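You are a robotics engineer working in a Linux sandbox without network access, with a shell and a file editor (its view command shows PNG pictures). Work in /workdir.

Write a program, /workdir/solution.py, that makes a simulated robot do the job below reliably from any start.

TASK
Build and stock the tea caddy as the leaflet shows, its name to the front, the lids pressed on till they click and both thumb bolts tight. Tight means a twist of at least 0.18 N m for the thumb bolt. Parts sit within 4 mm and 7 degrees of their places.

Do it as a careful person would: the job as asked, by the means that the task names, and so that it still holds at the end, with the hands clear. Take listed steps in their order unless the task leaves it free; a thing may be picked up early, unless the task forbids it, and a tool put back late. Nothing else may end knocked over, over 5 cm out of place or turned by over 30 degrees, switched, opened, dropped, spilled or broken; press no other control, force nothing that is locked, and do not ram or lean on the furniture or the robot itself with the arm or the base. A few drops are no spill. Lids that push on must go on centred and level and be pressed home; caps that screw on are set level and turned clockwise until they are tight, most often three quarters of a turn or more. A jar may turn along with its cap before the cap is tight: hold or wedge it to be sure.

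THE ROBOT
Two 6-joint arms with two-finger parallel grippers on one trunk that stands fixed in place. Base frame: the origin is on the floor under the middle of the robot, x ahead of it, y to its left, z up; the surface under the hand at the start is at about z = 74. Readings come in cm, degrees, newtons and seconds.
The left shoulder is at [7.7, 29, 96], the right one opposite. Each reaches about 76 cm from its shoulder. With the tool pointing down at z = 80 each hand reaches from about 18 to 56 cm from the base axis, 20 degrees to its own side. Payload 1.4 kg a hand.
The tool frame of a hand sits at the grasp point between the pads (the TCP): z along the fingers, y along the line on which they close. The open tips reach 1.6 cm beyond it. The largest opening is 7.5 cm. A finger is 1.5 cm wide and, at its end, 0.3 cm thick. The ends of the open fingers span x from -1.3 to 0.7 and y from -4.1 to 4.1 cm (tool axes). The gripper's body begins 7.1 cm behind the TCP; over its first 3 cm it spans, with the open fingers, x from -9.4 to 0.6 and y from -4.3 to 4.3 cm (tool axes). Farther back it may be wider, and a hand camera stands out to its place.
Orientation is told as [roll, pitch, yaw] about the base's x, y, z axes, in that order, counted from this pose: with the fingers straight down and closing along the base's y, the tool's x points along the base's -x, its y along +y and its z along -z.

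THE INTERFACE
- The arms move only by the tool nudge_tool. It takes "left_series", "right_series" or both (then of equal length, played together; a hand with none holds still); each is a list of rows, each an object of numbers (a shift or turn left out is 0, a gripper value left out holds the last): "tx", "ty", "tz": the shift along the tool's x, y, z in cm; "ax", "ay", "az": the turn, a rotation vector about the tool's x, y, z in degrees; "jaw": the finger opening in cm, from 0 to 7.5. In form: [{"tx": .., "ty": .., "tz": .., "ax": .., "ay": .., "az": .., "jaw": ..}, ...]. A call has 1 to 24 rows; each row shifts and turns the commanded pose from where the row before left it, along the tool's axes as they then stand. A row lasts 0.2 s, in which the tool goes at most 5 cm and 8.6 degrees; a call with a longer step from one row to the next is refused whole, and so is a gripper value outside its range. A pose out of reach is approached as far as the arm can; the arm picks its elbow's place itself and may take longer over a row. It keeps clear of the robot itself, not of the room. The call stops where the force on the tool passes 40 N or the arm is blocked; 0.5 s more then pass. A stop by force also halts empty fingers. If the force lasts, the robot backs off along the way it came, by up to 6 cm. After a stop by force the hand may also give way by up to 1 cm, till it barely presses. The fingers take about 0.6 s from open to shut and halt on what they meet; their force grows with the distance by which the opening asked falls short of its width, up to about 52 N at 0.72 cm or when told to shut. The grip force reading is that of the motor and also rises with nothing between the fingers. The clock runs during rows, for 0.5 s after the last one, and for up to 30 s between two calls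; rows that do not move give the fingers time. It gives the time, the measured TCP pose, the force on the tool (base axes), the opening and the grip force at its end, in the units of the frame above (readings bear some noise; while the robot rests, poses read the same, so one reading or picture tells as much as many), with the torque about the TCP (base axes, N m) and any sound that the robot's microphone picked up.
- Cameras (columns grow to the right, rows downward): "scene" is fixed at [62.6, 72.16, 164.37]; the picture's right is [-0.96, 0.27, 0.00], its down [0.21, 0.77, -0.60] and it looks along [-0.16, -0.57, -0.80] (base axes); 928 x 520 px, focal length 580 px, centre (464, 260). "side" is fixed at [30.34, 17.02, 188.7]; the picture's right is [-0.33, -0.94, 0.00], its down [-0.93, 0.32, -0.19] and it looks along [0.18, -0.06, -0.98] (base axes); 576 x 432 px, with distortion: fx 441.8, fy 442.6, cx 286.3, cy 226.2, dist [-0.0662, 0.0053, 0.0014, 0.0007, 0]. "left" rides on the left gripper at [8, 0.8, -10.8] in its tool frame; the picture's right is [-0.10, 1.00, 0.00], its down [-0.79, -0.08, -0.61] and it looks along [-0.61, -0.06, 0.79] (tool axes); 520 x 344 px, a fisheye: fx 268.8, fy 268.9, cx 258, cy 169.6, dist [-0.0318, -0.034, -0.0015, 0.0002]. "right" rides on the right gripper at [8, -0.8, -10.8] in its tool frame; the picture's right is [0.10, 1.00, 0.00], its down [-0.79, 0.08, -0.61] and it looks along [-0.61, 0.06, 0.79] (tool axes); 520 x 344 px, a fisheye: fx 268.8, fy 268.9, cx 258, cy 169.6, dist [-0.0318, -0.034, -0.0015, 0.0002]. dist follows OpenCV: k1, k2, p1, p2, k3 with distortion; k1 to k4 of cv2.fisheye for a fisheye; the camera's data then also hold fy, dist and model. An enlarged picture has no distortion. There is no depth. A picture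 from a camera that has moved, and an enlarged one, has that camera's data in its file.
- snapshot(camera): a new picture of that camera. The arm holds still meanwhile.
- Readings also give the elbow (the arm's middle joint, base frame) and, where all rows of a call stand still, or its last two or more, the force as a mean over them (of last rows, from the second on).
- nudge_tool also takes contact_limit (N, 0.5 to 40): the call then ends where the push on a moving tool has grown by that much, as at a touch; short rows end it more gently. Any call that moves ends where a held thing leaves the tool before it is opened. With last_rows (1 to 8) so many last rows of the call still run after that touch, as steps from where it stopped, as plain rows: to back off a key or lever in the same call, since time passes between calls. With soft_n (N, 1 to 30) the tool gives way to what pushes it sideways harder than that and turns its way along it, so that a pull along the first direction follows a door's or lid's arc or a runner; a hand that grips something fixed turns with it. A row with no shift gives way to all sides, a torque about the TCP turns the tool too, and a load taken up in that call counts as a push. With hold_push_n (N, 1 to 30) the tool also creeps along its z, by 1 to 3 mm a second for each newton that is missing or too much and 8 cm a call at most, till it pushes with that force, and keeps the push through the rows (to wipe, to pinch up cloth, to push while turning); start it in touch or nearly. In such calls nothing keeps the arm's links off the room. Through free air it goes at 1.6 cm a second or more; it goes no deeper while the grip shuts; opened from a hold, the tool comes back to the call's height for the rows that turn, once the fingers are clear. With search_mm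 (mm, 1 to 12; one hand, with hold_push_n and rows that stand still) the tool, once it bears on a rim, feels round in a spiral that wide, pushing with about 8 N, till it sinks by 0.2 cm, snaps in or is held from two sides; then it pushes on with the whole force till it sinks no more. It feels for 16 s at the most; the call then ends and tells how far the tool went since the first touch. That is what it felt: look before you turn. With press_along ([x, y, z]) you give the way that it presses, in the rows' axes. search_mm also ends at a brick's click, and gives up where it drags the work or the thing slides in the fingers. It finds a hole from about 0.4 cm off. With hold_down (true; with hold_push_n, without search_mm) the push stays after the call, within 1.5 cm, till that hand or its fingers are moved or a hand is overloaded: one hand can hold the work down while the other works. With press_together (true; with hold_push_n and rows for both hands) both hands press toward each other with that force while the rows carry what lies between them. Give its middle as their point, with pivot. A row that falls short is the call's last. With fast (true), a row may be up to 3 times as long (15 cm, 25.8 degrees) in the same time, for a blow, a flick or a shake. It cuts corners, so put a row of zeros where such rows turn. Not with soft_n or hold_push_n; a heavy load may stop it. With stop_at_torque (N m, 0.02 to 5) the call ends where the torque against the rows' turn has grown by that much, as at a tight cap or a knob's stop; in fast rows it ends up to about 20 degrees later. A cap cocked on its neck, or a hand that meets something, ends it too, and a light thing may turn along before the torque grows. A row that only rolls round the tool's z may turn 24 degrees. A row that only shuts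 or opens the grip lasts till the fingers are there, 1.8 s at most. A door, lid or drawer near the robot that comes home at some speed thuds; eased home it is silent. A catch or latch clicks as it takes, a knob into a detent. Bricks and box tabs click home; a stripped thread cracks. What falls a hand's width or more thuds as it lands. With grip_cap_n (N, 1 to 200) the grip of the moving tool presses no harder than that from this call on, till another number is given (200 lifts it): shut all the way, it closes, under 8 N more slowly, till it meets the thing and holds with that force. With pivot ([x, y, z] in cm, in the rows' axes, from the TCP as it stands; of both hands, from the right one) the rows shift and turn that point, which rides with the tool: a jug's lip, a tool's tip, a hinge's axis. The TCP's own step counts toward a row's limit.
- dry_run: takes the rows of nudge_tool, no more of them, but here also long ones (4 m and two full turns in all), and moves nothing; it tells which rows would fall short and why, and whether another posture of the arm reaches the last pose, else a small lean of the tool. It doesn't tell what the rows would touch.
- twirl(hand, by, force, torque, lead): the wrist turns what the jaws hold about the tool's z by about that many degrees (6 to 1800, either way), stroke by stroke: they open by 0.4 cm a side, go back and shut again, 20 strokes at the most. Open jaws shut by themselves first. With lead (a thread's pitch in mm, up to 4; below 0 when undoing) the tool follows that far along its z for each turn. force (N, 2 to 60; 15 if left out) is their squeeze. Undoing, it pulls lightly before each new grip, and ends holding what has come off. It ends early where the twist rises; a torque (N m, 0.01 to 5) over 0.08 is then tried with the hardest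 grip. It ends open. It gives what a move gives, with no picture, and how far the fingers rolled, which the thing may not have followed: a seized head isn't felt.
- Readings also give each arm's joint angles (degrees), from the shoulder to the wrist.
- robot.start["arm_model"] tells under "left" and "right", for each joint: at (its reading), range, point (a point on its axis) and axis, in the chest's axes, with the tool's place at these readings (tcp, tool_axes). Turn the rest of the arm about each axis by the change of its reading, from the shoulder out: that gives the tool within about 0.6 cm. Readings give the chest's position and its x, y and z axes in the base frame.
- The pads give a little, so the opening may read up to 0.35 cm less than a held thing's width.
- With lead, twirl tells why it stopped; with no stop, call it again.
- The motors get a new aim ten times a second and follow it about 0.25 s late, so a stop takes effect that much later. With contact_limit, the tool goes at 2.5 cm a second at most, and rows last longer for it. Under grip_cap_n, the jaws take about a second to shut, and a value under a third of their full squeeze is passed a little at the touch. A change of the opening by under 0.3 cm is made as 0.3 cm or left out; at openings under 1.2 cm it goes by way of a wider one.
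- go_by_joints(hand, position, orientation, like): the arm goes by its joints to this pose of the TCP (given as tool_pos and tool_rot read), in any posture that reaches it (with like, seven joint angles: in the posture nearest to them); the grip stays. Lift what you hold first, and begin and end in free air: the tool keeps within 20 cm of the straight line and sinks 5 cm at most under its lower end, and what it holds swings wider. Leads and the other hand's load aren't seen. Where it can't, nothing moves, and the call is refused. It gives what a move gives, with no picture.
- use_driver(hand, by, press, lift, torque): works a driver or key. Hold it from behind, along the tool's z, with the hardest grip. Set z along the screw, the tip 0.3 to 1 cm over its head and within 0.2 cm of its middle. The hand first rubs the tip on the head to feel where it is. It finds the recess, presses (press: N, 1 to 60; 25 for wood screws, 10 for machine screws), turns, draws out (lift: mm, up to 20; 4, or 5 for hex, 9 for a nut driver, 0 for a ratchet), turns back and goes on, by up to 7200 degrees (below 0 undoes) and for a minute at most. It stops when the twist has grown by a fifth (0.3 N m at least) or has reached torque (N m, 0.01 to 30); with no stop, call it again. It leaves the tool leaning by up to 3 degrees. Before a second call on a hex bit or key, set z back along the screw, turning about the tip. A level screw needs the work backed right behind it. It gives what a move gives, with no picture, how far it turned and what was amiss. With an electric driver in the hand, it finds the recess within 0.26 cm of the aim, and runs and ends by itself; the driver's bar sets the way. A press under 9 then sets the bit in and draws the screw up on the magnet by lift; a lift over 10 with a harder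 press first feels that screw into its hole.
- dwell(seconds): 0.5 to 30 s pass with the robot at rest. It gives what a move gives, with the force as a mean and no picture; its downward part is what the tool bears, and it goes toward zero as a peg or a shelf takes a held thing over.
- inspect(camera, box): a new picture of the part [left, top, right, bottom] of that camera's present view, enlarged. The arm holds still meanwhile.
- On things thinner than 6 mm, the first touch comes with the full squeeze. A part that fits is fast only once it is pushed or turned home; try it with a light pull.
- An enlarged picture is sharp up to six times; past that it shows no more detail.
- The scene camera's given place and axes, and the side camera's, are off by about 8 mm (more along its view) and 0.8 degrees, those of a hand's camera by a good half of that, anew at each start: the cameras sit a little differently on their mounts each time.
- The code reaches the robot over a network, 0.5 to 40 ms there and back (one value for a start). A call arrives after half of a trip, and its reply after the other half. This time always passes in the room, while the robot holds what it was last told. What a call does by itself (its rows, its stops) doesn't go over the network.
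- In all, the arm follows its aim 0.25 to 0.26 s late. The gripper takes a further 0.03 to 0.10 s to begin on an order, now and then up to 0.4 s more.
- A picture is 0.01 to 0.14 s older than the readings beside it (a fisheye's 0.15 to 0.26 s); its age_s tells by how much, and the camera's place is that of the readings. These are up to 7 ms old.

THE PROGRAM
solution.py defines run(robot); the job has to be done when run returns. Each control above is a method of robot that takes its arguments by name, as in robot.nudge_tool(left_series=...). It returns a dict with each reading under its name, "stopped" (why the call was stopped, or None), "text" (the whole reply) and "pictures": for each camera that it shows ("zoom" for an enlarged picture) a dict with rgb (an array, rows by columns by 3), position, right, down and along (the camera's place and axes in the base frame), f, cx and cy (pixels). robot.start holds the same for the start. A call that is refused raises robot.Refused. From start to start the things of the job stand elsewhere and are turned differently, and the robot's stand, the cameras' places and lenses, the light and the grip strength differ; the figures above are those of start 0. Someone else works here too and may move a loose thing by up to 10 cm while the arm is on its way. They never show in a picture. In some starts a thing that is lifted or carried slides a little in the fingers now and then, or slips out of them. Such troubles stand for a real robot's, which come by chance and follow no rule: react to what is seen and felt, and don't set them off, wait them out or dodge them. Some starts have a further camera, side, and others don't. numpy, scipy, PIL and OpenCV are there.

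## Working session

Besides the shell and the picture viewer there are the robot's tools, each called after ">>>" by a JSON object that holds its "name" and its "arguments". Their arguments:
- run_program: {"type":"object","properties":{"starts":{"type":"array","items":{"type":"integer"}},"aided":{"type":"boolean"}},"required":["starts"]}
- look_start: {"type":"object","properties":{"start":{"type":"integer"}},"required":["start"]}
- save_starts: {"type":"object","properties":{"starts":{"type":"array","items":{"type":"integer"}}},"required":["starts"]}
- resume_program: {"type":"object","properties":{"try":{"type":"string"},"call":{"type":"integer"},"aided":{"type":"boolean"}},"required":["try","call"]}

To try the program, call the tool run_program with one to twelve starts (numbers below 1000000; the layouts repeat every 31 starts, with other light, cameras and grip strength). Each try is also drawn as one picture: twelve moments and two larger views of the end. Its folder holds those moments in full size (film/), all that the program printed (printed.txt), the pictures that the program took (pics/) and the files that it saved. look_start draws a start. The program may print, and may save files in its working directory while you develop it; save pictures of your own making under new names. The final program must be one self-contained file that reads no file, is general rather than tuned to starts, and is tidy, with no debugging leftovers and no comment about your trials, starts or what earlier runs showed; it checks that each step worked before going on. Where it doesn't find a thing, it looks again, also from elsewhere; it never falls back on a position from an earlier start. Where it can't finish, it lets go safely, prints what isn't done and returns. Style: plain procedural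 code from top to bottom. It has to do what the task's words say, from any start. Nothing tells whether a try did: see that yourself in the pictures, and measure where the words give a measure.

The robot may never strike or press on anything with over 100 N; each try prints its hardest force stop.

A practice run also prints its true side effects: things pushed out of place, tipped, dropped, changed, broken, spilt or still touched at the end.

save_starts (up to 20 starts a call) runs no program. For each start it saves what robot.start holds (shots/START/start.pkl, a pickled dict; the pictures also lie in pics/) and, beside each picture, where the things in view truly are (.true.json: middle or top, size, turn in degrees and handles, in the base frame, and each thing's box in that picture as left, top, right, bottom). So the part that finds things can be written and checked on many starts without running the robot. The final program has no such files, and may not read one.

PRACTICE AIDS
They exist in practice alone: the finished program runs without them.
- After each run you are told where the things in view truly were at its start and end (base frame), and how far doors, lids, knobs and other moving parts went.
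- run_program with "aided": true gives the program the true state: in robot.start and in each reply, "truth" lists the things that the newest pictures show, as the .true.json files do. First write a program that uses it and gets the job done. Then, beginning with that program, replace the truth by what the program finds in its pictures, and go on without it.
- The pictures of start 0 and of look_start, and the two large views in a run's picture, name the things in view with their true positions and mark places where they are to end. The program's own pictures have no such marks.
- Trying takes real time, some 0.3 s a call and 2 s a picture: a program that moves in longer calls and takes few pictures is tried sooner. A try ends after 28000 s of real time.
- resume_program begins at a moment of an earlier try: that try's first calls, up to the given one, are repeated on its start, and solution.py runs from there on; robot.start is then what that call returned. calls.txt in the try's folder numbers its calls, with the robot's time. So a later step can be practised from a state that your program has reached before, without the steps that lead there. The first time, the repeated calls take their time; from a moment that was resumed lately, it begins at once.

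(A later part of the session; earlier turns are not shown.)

```bash
cd /workdir; cat src/a_head.py src/x_dev.py; cat e9.py; cat e10.py
```

```text
"""Builds and stocks the tea caddy.

Every part is tracked by fitting the edges of its model to the pictures. One filter holds the poses of the parts
together with the errors of the arms and cameras, so each picture also calibrates the robot. Units: cm and degrees.
"""
import functools
import itertools
import operator

import cv2
import numpy as np
from scipy.spatial import ConvexHull
from scipy.spatial.transform import Rotation

TABLE = 74.0
UP = np.array([0.0, 0.0, 1.0])
SIDE = {"left": 1, "right": -1}
OTHER = {"left": "right", "right": "left"}
FIRST = operator.itemgetter(0)
STATE = {}


# ---------------------------------------------------------------- geometry

def rot(v):
    return cv2.Rodrigues(np.radians(np.array(v, float)))[0]


def rvec(R):
    return Rotation.from_matrix(R).as_rotvec(degrees=True)


def frame(p=(0, 0, 0), R=np.eye(3)):
    T = np.eye(4)
    T[:3, :3], T[:3, 3] = R, p
    return T


def inv(T):
    return frame(-T[:3, :3].T @ T[:3, 3], T[:3, :3].T)


def spin(yaw, p=(0, 0, 0)):
    return frame(p, rot([0, 0, yaw]))


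def raised(T, height, way=UP):
    return frame(height * way) @ T


def screw(x):
    return frame(x[:3], rot(x[3:]))


def between(A, B):
    """The shift and turn from A to B, in A's axes."""
    D = inv(A) @ B
    return np.r_[D[:3, 3], rvec(D[:3, :3])]


def adjoint(T):
    """Turns a small motion in T's own axes into one in the axes that T is given in."""
    (x, y, z), A = np.radians(T[:3, 3]), np.zeros((6, 6))
    A[:3, :3] = A[3:, 3:] = T[:3, :3]
    A[:3, 3:] = np.array([[0, -z, y], [z, 0, -x], [-y, x, 0]]) @ T[:3, :3]
    return A


def carry(T, P):
    return np.asarray(P, float) @ T[:3, :3].T + T[:3, 3]


def norm(v):
    return np.sqrt(np.einsum("...i,...i", v, v))


def unit(v):
    return v / np.maximum(norm(v), 1e-9)[..., None]


def wrap(angle, period=360):
    return (angle + period / 2) % period - period / 2


def heading(v):
    return np.degrees(np.arctan2(v[1], v[0]))


def lean(T):
    return np.degrees(np.arccos(np.clip(T[2, 2], -1, 1)))


def tool(p, yaw=0, tilt=0, roll=0):
    """A tool pose: fingers down, then tilted forward about the closing line, then turned."""
    return frame(p, rot([0, 0, yaw]) @ rot([0, -tilt, 0]) @ rot([roll, 0, 0]) @ np.diag([-1, 1, -1]))


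def tool_angles(T):
    yaw, pitch, roll = Rotation.from_matrix(T[:3, :3] @ np.diag([-1, 1, -1])).as_euler("ZYX", degrees=True)
    return yaw, -pitch, roll


# ---------------------------------------------------------------- arm kinematics

FOOT = np.array([6.0, 30.0, 96.0])
UPPER_ARM, FOREARM, WRIST, ELBOW_KINK = 26.4, 25.225, 7.4, 13.77
WRIST_TO_TCP = np.array([4.4, 0.0, 16.63])
LOWEST = np.array([-100.0, -60, 17, -87, 3, -117])
HIGHEST = np.array([120.0, 116, 160, 87, 177, 117])


def mirror(T, side):
    M = np.diag([1, SIDE[side], 1, 1])
    return M @ T @ M


def linkage(q):
    """The left arm's shoulder, elbow and two wrist points, and the tool's pose, for these joint angles."""
    turn, pitch, sway, roll = np.radians([-q[0], 90 - q[1] - q[2] - q[3], q[4] - 90, q[5]])
    out, across = np.array([np.cos(turn), np.sin(turn), 0]), np.array([-np.sin(turn), np.cos(turn), 0])
    slopes = np.r_[0, np.radians([90 - q[1], 90 + ELBOW_KINK - q[1] - q[2]]), pitch][:, None]
    ways = out * np.cos(slopes) + UP * np.sin(slopes)
    points = FOOT + np.cumsum(ways * [[2], [UPPER_ARM], [FOREARM], [WRIST]], axis=0)
    z = ways[3] * np.cos(sway) + across * np.sin(sway)
    x, y = out * np.sin(pitch) - UP * np.cos(pitch), across * np.cos(sway) - ways[3] * np.sin(sway)
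    R = np.array([x * np.cos(roll) - y * np.sin(roll), x * np.sin(roll) + y * np.cos(roll), z]).T
    return points, frame(points[3] + R @ WRIST_TO_TCP, R)


def forward(q, side):
    return mirror(linkage(q)[1], side)


def inverse(T, side):
    T = mirror(T, side)
    x, z = T[:3, 0], T[:3, 2]
    wrist = T[:3, 3] - T[:3, :3] @ WRIST_TO_TCP - FOOT
    turn = np.arctan2(wrist[1], wrist[0])
    out, across = np.array([np.cos(turn), np.sin(turn), 0]), np.array([-np.sin(turn), np.cos(turn), 0])
    pitch, sway = np.arctan2(z[2], z @ out), np.arcsin(np.clip(z @ across, -1, 1))
    u, v = wrist @ out - 2 - WRIST * np.cos(pitch), wrist[2] - WRIST * np.sin(pitch)
    bend = np.arccos(np.clip((u * u + v * v - UPPER_ARM ** 2 - FOREARM ** 2) / (2 * UPPER_ARM * FOREARM), -1, 1))
    rise = np.arctan2(v, u) + np.arctan2(FOREARM * np.sin(bend), UPPER_ARM + FOREARM * np.cos(bend))
    x0 = out * np.sin(pitch) - UP * np.cos(pitch)
    y0 = across * np.cos(sway) - (out * np.cos(pitch) + UP * np.sin(pitch)) * np.sin(sway)
    q = np.degrees([-turn, -rise, bend, rise - bend - pitch, sway, np.arctan2(-x @ y0, x @ x0)])
    return wrap(q + [0, 90, ELBOW_KINK, -ELBOW_KINK, 90, 0])


def gravity_load(q):
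    """About how hard the arm's weight bends each joint."""
    upper, fore, pitch, sway = np.radians(
        [90 - q[1], 90 + ELBOW_KINK - q[1] - q[2], 90 - q[1] - q[2] - q[3], q[4] - 90])
    wrist = (1 + np.cos(sway)) / 2 * np.cos(pitch)
    elbow = 0.6 * np.cos(fore) + wrist / 4
    return np.array([0, np.cos(upper) + elbow, elbow, wrist, np.sin(sway) * np.sin(pitch), 0])


def footing(side, errors):
    foot = frame(FOOT * [1, SIDE[side], 1])
    return foot @ screw(errors[12:18]) @ inv(foot)


def true_pose(side, q, errors):
    """Where the tool really is at these readings, given joint offsets, sag, and errors of the foot and the tool."""
    bent = q + errors[:6] + errors[6:12] * gravity_load(q)
    return footing(side, errors) @ forward(bent, side) @ screw(errors[18:])


def joints_for(hand, T):
    """The joint readings at which the hand is really at T."""
    side, errors = hand["side"], hand["on"]["errors"]
    q = bent = inverse(inv(footing(side, errors)) @ T @ inv(screw(errors[18:]) @ hand["local"]), side)
    for _ in range(3):
        q = bent - errors[:6] - errors[6:12] * gravity_load(q)
    return q


def joint_room(q):
    return min((q - LOWEST).min(), (HIGHEST - q).min())




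import pickle, time, os, sys
cv2.setNumThreads(1)
np.set_printoptions(precision=2, suppress=True, linewidth=190)
DEV = dict(calls=0, log=None, n=0, t0=time.time(), truth={})
def drawing(view, things, scene, scale=2, box=None, span=3):
    im=cv2.resize((255*np.clip(view['image'][...,::-1]/1.3,0,1)**.75).astype(np.uint8),None,fx=scale,fy=scale,interpolation=cv2.INTER_CUBIC)
    e=edges(view,things,scene) if things else dict(uv=[])
    if len(e['uv']):
        off,sure=match(view,e,span)
        for u,n,o,s,w in zip(e['uv'],e['normal'],off,sure,e['weight']):
            t=n[::-1]*(1,-1); col=(0,255,0) if s>.3 and abs(o)<1.1 else (0,0,255)
            a,b=[tuple((((u+k*t*(.5+w)+.5)*scale-.5)*16).astype(int)) for k in (-1,1)]
            cv2.line(im,a,b,col,1,cv2.LINE_AA,4)
    if box is not None:
        u=project(view,box[0]); im=cv2.getRectSubPix(im,(box[1],box[1]),tuple(float(x) for x in (u+.5)*scale))
    return im
def log(*a):
    if DEV['log']: print('%d/%.0f'%(DEV['calls'],STATE['reply']['time']),*a,file=DEV['log'],flush=True)
class Counted:
    def __init__(s,r): s.r=r; s.start=r.start; s.Refused=r.Refused
    def __getattr__(s,n):
        def f(**k):
            DEV['calls']+=1; r=getattr(s.r,n)(**k)
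            if r.get('truth'): DEV['truth']=r['truth']
            if DEV.get('op') is not None: DEV['op']['replies'].append((n,k.get('camera'),packed(r)))
            odd=[l for l in r['text'].split('\n') if l and "joints allow" not in l and "stops so far" not in l and not l.startswith(('time','left_','right_','chest'))]
            if odd and (n not in('snapshot','inspect') or 'heard' in r['text']): log('  TEXT',n,' | '.join(odd)[:400])
            return r
        return f
def mark(name):
    S={k:v for k,v in STATE.items() if k!='robot'}
    keep={n:c['whole'] for n,c in S['cameras'].items()}
    for c in S['cameras'].values():
        w=c['whole']; c['whole']=dict(w,slopes={},light=None,image=np.zeros(w['image'].shape,np.uint8))
    S['reply']={k:v for k,v in S['reply'].items() if k!='pictures'}
    import gzip; pickle.dump((DEV['calls'],S),gzip.open(f'state_{name}.pkl','wb',1))
    for n,c in S['cameras'].items(): c['whole']=keep[n]
    log('MARK',name,'real %.0f'%(time.time()-DEV['t0']))
def load(path):
    import gzip; DEV['calls'],S=pickle.load(gzip.open(path,'rb')); STATE.clear(); STATE.update(S)
    for t in STATE['things']: t['shape']=SHAPES[t['kind']]
    for h in STATE['hands'].values(): h.setdefault('width',0); h['shape']=gripper_shape(h['opening'])
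    for b in STATE['bodies']:
        if b['kind']=='fingers': b['shape']=finger_shape(7.5)
_set_up=set_up
def begin(robot,path=None):
    DEV['log']=open('log.txt','w'); os.makedirs('ov',exist_ok=True); r=Counted(robot)
    DEV['rec']=open('rec.pkl','wb'); pickle.dump(dict(name='begin',path=path,start=packed(robot.start)),DEV['rec']); DEV['depth']=1
    if path: load(path); STATE['robot']=r; take_readings(robot.start)
    else: _set_up(r)
    DEV['depth']=0
    return r
def in_tray(T):
    D=inv(things_of('tray')[0]['T'])@T; return np.r_[D[:3,3],rvec(rot([0,0,-heading(D[:,0])])@D[:3,:3])[:2],heading(D[:,0])]
def true_in_tray(thing):
    L=DEV['truth']; L=L.get('things',L) if isinstance(L,dict) else L
    tr=[t for t in L if t['name']=='tea caddy']; me=[t for t in L if thing['kind'].split()[0] in t['name']]
    if not tr or not me: return ''
    t=min(me,key=lambda t:norm(np.array(t['centre'])-thing['T'][:3,3])); tr=tr[0]; yaw=wrap(tr['yaw']+90,180)-90
    return 'true %s yaw %.0f tilt %s'%(rot([0,0,-yaw])@(np.array(t['centre'])-tr['centre'])+[0,0,2-t['size'][2]/2],wrap(t['yaw']-yaw),t['tilt'])
_press=press
def press(hand,force,*a,**o):
    T=hand['T']; _press(hand,force,*a,**o); log('  press',force,o,(hand['T']-T)[:3,3],STATE['reply'][hand['side']+'_ft_force'])
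_ch,_send=click_home,send
def send(hand,poses,*a,**o):
    ok=_send(hand,poses,*a,**o)
    if 'T0' in DEV: log('  lean',ok,'e',inverse(poses[-1],hand['side'])-hand['on']['q'],'dp',(hand['T']-DEV['T0'])[:3,3],STATE['reply'][hand['side']+'_ft_force'])
    return ok
def click_home(hand):
    DEV['T0']=hand['T']
    try: return _ch(hand)
    finally: del DEV['T0']
_cm=choose_move
def choose_move(seat,seats,failed):
    t=time.time(); m=_cm(seat,seats,failed); log('PLAN',seat['kind'],'%.1f'%m['cost'],*([m['hand']['side'],np.array(tool_angles(m['H'])).round(),(inv(m['thing']['T'])@m['H']@frame(PAD))[:3,3],'direct' if m['seat'] is seat else seat_pose(m['seat'])[:3,3]] if m['cost']<99 else []),'%.0fs'%(time.time()-t)); return m
_fit,_look,_drive,_register,_find=fit,look,drive,register,find
def fit(views,things,scene,*a):
    DEV['last']=(list(views),_fit(views,things,scene,*a)); DEV['fits']=DEV.get('fits',0)+1; DEV.setdefault('tallies',[]).append(DEV['last']); del DEV['tallies'][:-4]; return DEV['last'][1]
def register(view,but=()):
    n=DEV.get('fits',0); ok=_register(view,but); DEV['fits']=n; DEV['tallies']=[]
    if 'last' in DEV and (not ok or support(DEV['last'][1])<.62): log('  register',[n for n,c in STATE['cameras'].items() if c is view['camera']],ok,'%.2f of %.0f'%(support(DEV['last'][1]),DEV['last'][1][1,...,0].sum()))
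    return ok
def find(thing,views):
    T=thing['T']; near=thing['known']; ok=_find(thing,views)
    if near or not ok: log('  find',thing['kind'],ok,T[:2,3] if near else '',thing['T'][:2,3] if ok else '')
    return ok
def look(hand,thing,*a,**k):
    L=thing['local']; DEV['fits']=0; DEV['tallies']=[]; s=_look(hand,thing,*a,**k); DEV['n']+=1; sc=whole_scene(); names=[]
    views,t=min(DEV['tallies'][-2:],key=lambda vt:abs(support(vt[1])-s)+9*(len(vt[0])!=len(DEV['last'][0])))
    for k,v in enumerate(views):
        nm=[n for n,c in STATE['cameras'].items() if c is v['camera']][0]; names.append('%s%.2f/%.0f'%(nm[:2],support(t[:,k]),t[1,k,:,0].sum()))
        if DEV.get('ov',True): cv2.imwrite(DEV.get('ovdir','')+'ov/%03d_%d.jpg'%(DEV['n'],k),drawing(v,known(),sc,2 if k==0 else 1))
    log('look#%d'%DEV['n'],thing['kind'],'%.2f'%s,'x%d'%DEV['fits'] if DEV['fits']>1 else '',' '.join(names),'d',between(L,thing['local']),'at',in_tray(thing['T']),true_in_tray(thing) if hand['holds'] or thing['on'] else '')
    return s
def drive(hand,path,touching=False,jaw=None,**o):
    q0=hand['on']['q'].copy(); want=joints_for(hand,path[-1]); ok=_drive(hand,path,touching,jaw,**o)
    log('  drive',hand['side'][0],len(path),'T' if touching else '',ok,'dq',want-q0,'eq',hand['on']['q']-want,'e',(hand['T']-path[-1])[:3,3],'F',np.array(STATE['reply'][hand['side']+'_ft_force']).round(),'o',hand['opening'])
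    return ok

def packed(r):
    r=dict(r); r['pictures']={n:dict(p,rgb=cv2.imencode('.png',np.asarray(p['rgb']),[cv2.IMWRITE_PNG_COMPRESSION,1])[1]) for n,p in r.get('pictures',{}).items()}; return r
def encode(x):
    if isinstance(x,dict):
        if 'rows' in x: return ('body',[b is x for b in STATE['bodies']].index(True))
        if 'focal' in x: return ('view',x.get('op'))
        return {k:encode(v) for k,v in x.items()}
    if isinstance(x,list): return [encode(v) for v in x]
    return x
def recorded(name):
    f=globals()[name]
    def g(*a,**k):
        if DEV.get('depth',1): return f(*a,**k)
        DEV['ops']=DEV.get('ops',0)+1
        op=DEV['op']=dict(name=name,n=DEV['ops'],calls=DEV['calls'],looks=DEV['n'],args=encode(list(a)),kw=encode(k),replies=[],flags=[(t['sunk'],t['done'],t['lost']) for t in STATE['things']],hands=[(encode(h['holds']),h['parked']) for h in STATE['hands'].values()],widths=[h['width'] for h in STATE['hands'].values()])
        DEV['depth']=1
        try:
            r=f(*a,**k)
            if isinstance(r,dict) and 'focal' in r: r['op']=op['n']
            return r
        finally: DEV['depth']=0; DEV['op']=None; pickle.dump(op,DEV['rec']); DEV['rec'].flush()
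    globals()[name]=g
for _n in ('call','take_view','calibrate_camera','search','register','sight','lies_as_believed','measure_held','take_hold','put_in','is_seated','touched','bolt_gap','put','loosen','look'): recorded(_n)
def set_up(robot): begin(robot) if 'rec' not in DEV and DEV.get('depth')!=1 else _set_up(robot)
_fill,_tighten,_ntf,_lettering=fill,tighten,name_to_front,lettering
def fill(seat,seats):
    ok=_fill(seat,seats); mark([s is seat for s in seats].index(True)); return ok
def tighten(seat):
    ok=_tighten(seat); mark(20+int(seat['local'][0,3]>0)); return ok
def name_to_front():
    mark('survey'); ok=_ntf(); mark('name'); return ok
def lettering(hand,tray):
    s=_lettering(hand,tray); log('LETTERING',hand['side'],s); return s
def run(robot):
    begin(robot,'/workdir/runs/034_start3/state_12.pkl'); seats=all_seats()
    for k in (13,14): print(k,seats[k]['kind'],fill(seats[k],seats),flush=True)
K = np.radians([80, 80, 80, 10, 10, 10])
def lead(q,side,f):
    J=np.array([(forward(q + 0.01 * a, side)-forward(q, side))[:3, 3] for a in np.eye(6)])
    return np.degrees(J@f)/K
def run(robot):
    begin(robot); hand=STATE['hands']['left']; side='left'
    for p,tilt,ratio,hold in (((60,53),40,0,0),((60,53),40,.3,0),((60,53),40,.6,0),((60,53),40,.3,1),((60,53),40,.6,1),((46,54),10,0,0),((46,54),10,0,1)):
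        out=unit(np.array([p[0]-6,p[1]-30,0.])); G=tool((*p,90),heading(out),tilt)
        drive(hand,swing(hand,hand['T'],raised(G,4)),jaw=0); drive(hand,line(hand['T'],raised(G,-9)))
        press(hand,4,24); press(hand,4,24); press(hand,4,5,search_mm=1); hand['aim']=hand['on']['read']
        q0=hand['on']['q'].copy(); L=lead(q0,side,ratio*out-UP); print('case',p,tilt,ratio,hold,'q0',q0,'z',hand['T'][2,3],'lead',L); cmd=hand['aim']; last=''
        for F in np.arange(6,36,1.5):
            new=forward(q0+F*L,side); o=dict(hold_push_n=min(30,F+1),press_along=(-cmd[2,:3]).tolist()) if hold else {}
            ok=nudge(hand,rows_through(cmd,[new]*2,1),**o); cmd=new; r=STATE['reply']
            if not ok: print('  last',last,'\n  then',F,r['stopped']); break
            e=between(hand['on']['read'],new); last=f"F {F} eq {q0+F*L-hand['on']['q']} pos {norm(e[:3]):.1f} rot {norm(e[3:]):.1f} {r['left_ft_force']} dq {hand['on']['q']-q0}"
        else: print('  end',last); nudge(hand,rows_through(cmd,line(cmd,forward(q0,side),3),1))
        hand.update(aim=hand['on']['read'],adrift=True); drive(hand,line(hand['T'],raised(hand['T'],10)))
```

```bash
cd /workdir; cat src/w_run.py src/j_bolts.py src/k_tray.py; cat src/h_look.py
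```

```text
# ---------------------------------------------------------------- the job

def build():
    """Does the leaflet's steps in their order, till one fails. Gives those that are left undone."""
    seats = all_seats()
    steps = ["name to the front"] + [seat["kind"] + " in place" for seat in seats] + ["bolt tight"] * 2
    survey(least=3)
    if not things_of("tray")[0]["known"]:
        return steps
    STATE["front"] = min(corners_of(thing)[:, 0].min() for thing in known())
    if not name_to_front():
        return steps
    for number, seat in enumerate(seats):
        if not fill(seat, seats):
            return steps[1 + number:]
    return ["bolt tight" for seat in seats[-2:] if not tighten(seat)]


def withdraw(hand):
    """Takes a hand away from the work. What it still holds is first let down till it rests on something."""
    if hand["holds"]:
        hand["holds"] = None
        press(hand, 3, 24)
        set_jaw(hand, 7.5)
        drive(hand, line(hand["T"], within_reach(hand, raised(hand["T"], 5))))
    travel(hand, lookout(hand, 0), 7.5)


def run(robot):
    set_up(robot)
    try:
        undone = build()
    except robot.Refused as refusal:
        undone = [f"all that was left when the robot refused a call ({refusal})"]
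    for hand in sorted(STATE["hands"].values(), key=lambda hand: hand["parked"] is not None):
        withdraw(hand)
    print("Not done: " + ", ".join(undone) + "." if undone else "The tea caddy is built and stocked.")
# ---------------------------------------------------------------- tightening the bolts

BOLT_HOME = BAR_LEVEL + BAR_HEIGHT - BOLT_LENGTH
STROKE_OPENING = 4.6
TIGHT = 0.18


def on_bolt(seat, yaw, tilt):
    """The hand's pose for a grip on the head of the bolt in this seat; the pads cover all of its travel."""
    return spin(yaw, seat_pose(seat)[:3, 3]) @ grip_pose(tilt, 0, BOLT_HOME - THREAD_LEVEL + BOLT_LENGTH + 0.5)


def plan_strokes(seat, bolt):
    """The hand, its tilt and the headings from and to which it can best turn a bolt; None if neither reaches."""
    best, points, scene = (np.inf, None), gripper_points(STROKE_OPENING), nearby(bolt["T"], [bolt])
    yaws = np.arange(120, -121, -10)
    for hand, tilt in itertools.product(STATE["hands"].values(), (20, 30, 40, 50)):
        poses = [on_bolt(seat, yaw, tilt) for yaw in yaws]
        costs = np.array([max(strain(hand, raised(T, rise)) for rise in (0, 3)) for T in poses])
        for k in np.flatnonzero(costs < np.inf):
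            if clearance(poses[k:k + 1], points, scene) < 0:
                costs[k] = np.inf
        for first, count in itertools.product(range(len(yaws)), range(4, 19, 2)):
            if first + count < len(yaws):
                cost = costs[first:first + count + 1].max() + 25 / count + tilt / 60
                best = min(best, (cost, (hand, tilt, yaws[first], yaws[first + count])), key=FIRST)
    return best[1]


def arc(seat, tilt, start, end, step, drop=0.0):
    """Poses round a bolt's head from one heading to another, sinking by drop on the way."""
    parts = np.linspace(0, 1, int(abs(end - start) / step) + 2)[1:]
    return [raised(on_bolt(seat, start + part * (end - start), tilt), -part * drop) for part in parts]


def turn_back(hand, seat, tilt, start):
    """Opens the fingers and goes back round the bolt's head to where the strokes start."""
    set_jaw(hand, STROKE_OPENING)
    drive(hand, arc(seat, tilt, tool_angles(hand["T"])[0], start, 16), fast=True)


def twists(hand, seat, tilt, start):
    """Turns the hand clockwise in short steps, and reads the twist against it after each."""
    readings = []
    for yaw in start - 8 * np.arange(5):
        drive(hand, arc(seat, tilt, yaw, yaw - 8, 9) * 2, True)
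        readings.append(STATE["reply"][hand["side"] + "_ft_torque"][2])
    return np.array(readings)


def bolt_gap(hand, seat, bolt):
    """How far a bolt's collar stands above the bar."""
    tray = seat["on"]
    put(bolt, tray["T"] @ frame((seat["local"][0, 3], 0, BOLT_HOME + 0.25)), tray, np.array([0.03, 0.03, 0.3, 0, 0, 0]))
    look(hand, bolt, [play(tray, 0.2, 1), play(tray, 1, 5)], None, True, tray)
    return bolt["local"][2, 3] - BOLT_HOME


def run_down(seat, bolt, hand, tilt, start, end):
    """Turns a bolt stroke by stroke till it is down and holds the twist. Gives the twist (N m), or 0."""
    hand["width"] = GRIPS["bolt"][0]
    for stroke in range(int(3600 / (start - end))):
        if stroke % 3 == 0 and not sight(hand, seat["on"]):
            break
        settle(hand, on_bolt(seat, start, tilt), within=0.15, tries=2 if stroke else 4)
        set_jaw(hand, 0, grip_cap_n=200)
        gripped = grips(hand, bolt)
        stopped = gripped and not drive(hand, arc(seat, tilt, start, end, 8, 0.15), True, stop_at_torque=0.2)
        turn_back(hand, seat, tilt, start)
        if not gripped:
            break
        if stopped and sight(hand, seat["on"]):
            # The joints' friction shows in the readings, so the same steps are first made with open fingers.
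            idle = twists(hand, seat, tilt, start)
            turn_back(hand, seat, tilt, start)
            settle(hand, on_bolt(seat, start, tilt), within=0.15, tries=2)
            set_jaw(hand, 0)
            twist = np.sort(twists(hand, seat, tilt, start) - np.median(idle))[-2:].mean()
            turn_back(hand, seat, tilt, start)
            if twist > TIGHT:
                return twist
    return 0


def tighten(seat):
    """Screws the bolt in this seat tight. False if it isn't seen to be down and felt to be tight."""
    bolt = min(things_of("bolt"), key=lambda bolt: norm((bolt["T"] - seat_pose(seat))[:3, 3]))
    for _ in range(3):
        plan = relocate(["tray"]) and plan_strokes(seat, bolt)
        if not plan:
            return False
        hand, tilt, start, _ = plan
        park(STATE["hands"][OTHER[hand["side"]]], [on_bolt(seat, yaw, tilt) for yaw in plan[2:]])
        if travel(hand, raised(on_bolt(seat, start, tilt), 3), STROKE_OPENING) and sight(hand, seat["on"]):
            twist = run_down(seat, bolt, *plan)
            gap = bolt_gap(hand, seat, bolt)
            drive(hand, line(hand["T"], raised(hand["T"], 3)))
            if twist > TIGHT and gap < 0.3:
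                print(f"Bolt tight: {twist:.2f} N m.")
                return True
    return False


# ---------------------------------------------------------------- the name to the front

def lettering(hand, tray):
    """The share of light marks in the middle of the tray's near face, beyond that at its ends; None if unseen."""
    x, z = np.meshgrid(np.arange(-11, 11, 0.1), np.arange(0.6, 3.4, 0.1))
    face = np.stack([x, 0 * x - 6.65, z], -1)
    view = take_view(hand["side"], carry(tray["T"], face[::6, ::20].reshape(-1, 3)))
    if not (view and register(view)):
        return None
    P, eye = carry(tray["T"], face), view["camera"]["T"][:3, 3]
    uv, depth = project(view, P), cast(whole_scene(), eye, unit(P - eye).reshape(-1, 3))[0]
    seen = in_picture(view, uv) & (depth.reshape(x.shape) > norm(P - eye) - 0.3)
    middle, ends = seen & (np.abs(x) < 5), seen & (np.abs(x) > 7)
    if min(middle.mean(), ends.mean()) < 0.15:
        return None
    level = sample(view["image"], uv)[..., :2].mean(-1)
    light = level > 1.2 * np.median(level[middle | ends])
    return light[middle].mean() - light[ends].mean()


def shows_name(tray):
    """Whether the name is on the face toward the robot; None if that face can't be seen."""
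    if tray["T"][1, 0] > 0:
        put(tray, tray["T"] @ spin(180), None, sliding(0.3, 0.5))
    for number in (2, 1):
        for hand in STATE["hands"].values():
            travel(hand, lookout(hand, number), 7.5)
            search([take_view(hand["side"])])
        shares = [share for hand in STATE["hands"].values() if (share := lettering(hand, tray)) is not None]
        if shares:
            return bool(max(shares) > 0.1)
    return None


def half_turn(hand, H, G, start, turn, rise):
    """The hand's way from its grip H on the tray: up, away from the leaflet, round, and back over the tray's place."""
    near = frame((38, 10 * SIDE[hand["side"]], TABLE + rise), start[:3, :3])
    first, last = [within_reach(hand, raised(T, rise)) for T in (H, start @ spin(turn) @ G)]
    circle = [near @ spin(turn * part) @ G for part in np.linspace(0.12, 0.88, 28)]
    return [first] + line(first, circle[0], 1.5) + circle[1:] + line(circle[-1], last, 1.5)


def plan_turn(tray):
    """The best way for one hand to turn the tray round by a long wall: a move with a path, or None.

    To reach the far wall the fingers may have to come aslant or askew; the tray squares up as it is lifted.
    """
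    start, scene, tips, best = tray["T"], known([tray]), GRIPS["tray"][1], dict(cost=np.inf)
    opening, points = wide_opening(GRIPS["tray"][0]), surface(tray["shape"], 0.3)
    for slant, skew, along, tilt, wall, flip, hand in itertools.product(
            (0, 6, 12, 17), (0, -6, 6), (0, -2.5, 2.5), (0, -12, 12), (-TRAY_WALL, TRAY_WALL), (0, 180),
            STATE["hands"].values()):
        G = spin(flip, (0, wall, 0)) @ grip_pose(tilt, along, tips)
        H = start @ frame((0, wall, tips + 0.025 * slant), rot([slant, 0, skew])) @ frame((0, -wall, -tips)) @ G
        cost, end = slant / 8 + abs(skew) / 4 + abs(along) / 2 + abs(tilt) / 30, start @ spin(180) @ G
        cost += sum(stance(hand, [T], 3, opening, scene)[0] for T in (H, end)) if cost < best["cost"] else 0
        for rise, turn in itertools.product((7, 10, 13, 16), (180, -180)) if cost < best["cost"] else ():
            path = half_turn(hand, H, G, start, turn, rise)
            if (min(joint_room(joints_for(hand, T)) for T in path[::2]) > 1
                    and clearance([T @ inv(G) for T in path[::2]], points, scene + [PLATE]) > 2):
                best = dict(new_move(cost, hand, tray, start, H, end), path=path)
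                break
    return best if best["cost"] < np.inf else None


def name_to_front():
    """Sees to it that the tray's name faces the robot. False if it doesn't in the end."""
    tray = things_of("tray")[0]
    for _ in range(4):
        named = shows_name(tray) if relocate(["tray"]) else None
        if named is not False:
            return bool(named)
        move = plan_turn(tray)
        if not move:
            return False
        hand, path, seat = move["hand"], move["path"], dict(on=None, local=tray["T"] @ spin(180), sunk=0)
        park(STATE["hands"][OTHER[hand["side"]]], path[::6])
        try:
            if pick(move):
                if not (drive(hand, line(hand["T"], path[0]) + path) and measure_held(hand, 2, False, True)
                        and insert(hand, seat, 0)):
                    return False
                let_go(hand, seat)
        except Dropped:
            find_dropped(hand, [])
    return False


# ---------------------------------------------------------------- looking round

# Poses of the left hand (mirrored for the right) from which its camera overlooks the table: place, yaw, tilt.
LOOKOUTS = (((22, 44, 104), 15, 15), ((30, 36, 102), -50, 33), ((33, 17, 98), -15, 5), ((38, 38, 96), 20, 15))
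SEARCH_ORDER = ("tray", "bar", "long rack", "short rack", "stand", "creamer", "cocoa", "beaker", "black tea",
                "green tea", "camomile", "coffee", "sugar", "lid", "post", "long divider", "short divider", "bolt")


def lookout(hand, number):
    (x, y, z), yaw, tilt = LOOKOUTS[number]
    return tool((x, y * SIDE[hand["side"]], z), yaw * SIDE[hand["side"]], tilt)


def travel(hand, goal, jaw=None):
    hand["parked"] = None
    path = route(hand, goal)
    return path is not None and drive(hand, path, jaw=jaw)


def missing(kinds=SEARCH_ORDER):
    return [thing for kind in kinds for thing in things_of(kind)
            if thing["on"] is None and (thing["lost"] or not thing["known"])]


def search(views):
    """Fits the known things to new views, and looks in them for the things that are missing."""
    tray = things_of("tray")[0]
    if not tray["known"] and not find(tray, views):
        return
    views = [view for view in views if register(view)]
    for thing in missing():
        find(thing, views)


def fixed_views():
    return [take_view(name) for name in STATE["cameras"] if name not in SIDE]


def survey(kinds=SEARCH_ORDER, least=1):
    """Looks over the table from the lookouts (at least so many) till no thing of these kinds is missing."""
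    hands = [hand for hand in STATE["hands"].values() if not hand["holds"]]
    for count in range(2 * len(LOOKOUTS)):
        views = []
        for hand in hands:
            travel(hand, frame((0, 0, -3 * (count // len(LOOKOUTS)))) @ lookout(hand, count % len(LOOKOUTS)), 7.5)
        for hand in hands:
            camera = STATE["cameras"][hand["side"]]
            earlier = camera["whole"]
            views.append(take_view(hand["side"]))
            if not camera.get("calibrated"):
                camera["calibrated"] = calibrate_camera(hand, [earlier, views[-1]]) > 0.65
        search(views + (fixed_views() if count < 2 else []))
        if count + 1 >= least and not missing(kinds):
            return True
    return False


def relocate(kinds):
    """Looks for lost things of these kinds, first with the cameras where they are. True if none is left missing."""
    if missing(kinds):
        search([take_view(name) for name in STATE["cameras"]])
    return not missing(kinds) or survey(kinds)


def park(hand, goals=()):
    """Takes a hand out of the other's way to its goals; if there is room, to where its camera watches the tray."""
    mine, other = arm_line(hand, lookout(hand, 1)).reshape(-1, 1, 1, 3), STATE["hands"][OTHER[hand["side"]]]
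    number = 1 if all(norm(mine - arm_line(other, raised(T, 6))).min() > 17 for T in goals) else 0
    if hand["parked"] != number and travel(hand, lookout(hand, number), 7.5):
        hand["parked"] = number
        search([take_view(hand["side"])])


def side_views(hand, focus):
    """Enlarged pictures of these points from the two other cameras that see most of them."""
    scene, ranked = whole_scene(), []
    for name, camera in STATE["cameras"].items():
        eye = camera["T"][:3, 3]
        if name != hand["side"] and camera["placed"] and (name not in SIDE or STATE["hands"][name]["parked"] == 1):
            depth, owner = cast(scene, eye, unit(focus - eye))[:2]
            open_view = (depth > norm(focus - eye) - 4) & in_picture(camera["whole"], project(camera["whole"], focus))
            open_view &= np.array(["rows" in scene[k] and scene[k]["kind"] != "hand" or k < 0 for k in owner])
            if open_view.mean() > 0.3:
                ranked.append((open_view.mean() + 0.1 * (name in SIDE), name, focus[open_view]))
    views = [take_view(name, shown) for _, name, shown in sorted(ranked, key=lambda option: -option[0])[:2]]
    return [view for view in views if view]


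def focus_on(thing):
    """Points that fill the room round what shows of a thing; of a held one, round its lower part."""
    corners = corners_of(thing, 1.0)
    focus = corners[0] + np.random.default_rng(0).random((80, 3)) @ (corners[[4, 2, 1]] - corners[0])
    if is_held(thing):
        focus[:, 2] = np.minimum(focus[:, 2], thing["T"][2, 3] + 5) - 1
    else:
        focus[:, 2] = np.maximum(focus[:, 2], thing["T"][2, 3] + thing["sunk"])
    return focus


def look(hand, thing, doubts, about=None, from_side=False, base=None, jolted=False):
    """Measures a thing (with its base, if given) in new pictures, and gives how well it is borne out.

    Of two doubts about its pose, the wider one is believed only if the pictures then fit well and clearly better;
    more readily if the thing was jolted. A side view that does not agree is left out.
    """
    views, group = [take_view(hand["side"])], [member for member in with_riders(base or thing) if member["known"]]
    if from_side or edges(views[0], group, whole_scene())["weight"].sum() < 20:
        views += side_views(hand, focus_on(thing))
    views = [view for view in views if register(view, group) or view is views[0]]
    own = [member is thing for member in group].index(True)
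    scene, before = whole_scene(), remember()
    while True:
        needed = likely = -1
        for doubt in doubts:
            loosen(group[0], doubt, about)
            tally = measure(views, group, scene)
            borne = min(support(tally), support(tally[:, :, own]) + 0.1 if tally[1, :, own, 0].sum() > 8 else 1)
            each = [support(tally[:, k]) if tally[1, k, :, 0].sum() > 3 else 1 for k in range(len(views))]
            score = (borne + min(borne, min(each) + 0.15)) / 2
            colour = colour_fit(views[0], group, whole_scene(group))[0]
            if score > needed and colour >= likely:
                best, sides, after, likely = borne, each[1:], remember(), 0.7 * colour
                needed = max(score + 0.12, 0.58) if jolted else max(score + 0.2, 0.66)
            recall(before)
            if score > 0.64:
                break
        if min(sides, default=1) > 0.35:
            recall(after)
            return best
        views.pop(1 + int(np.argmin(sides)))
```

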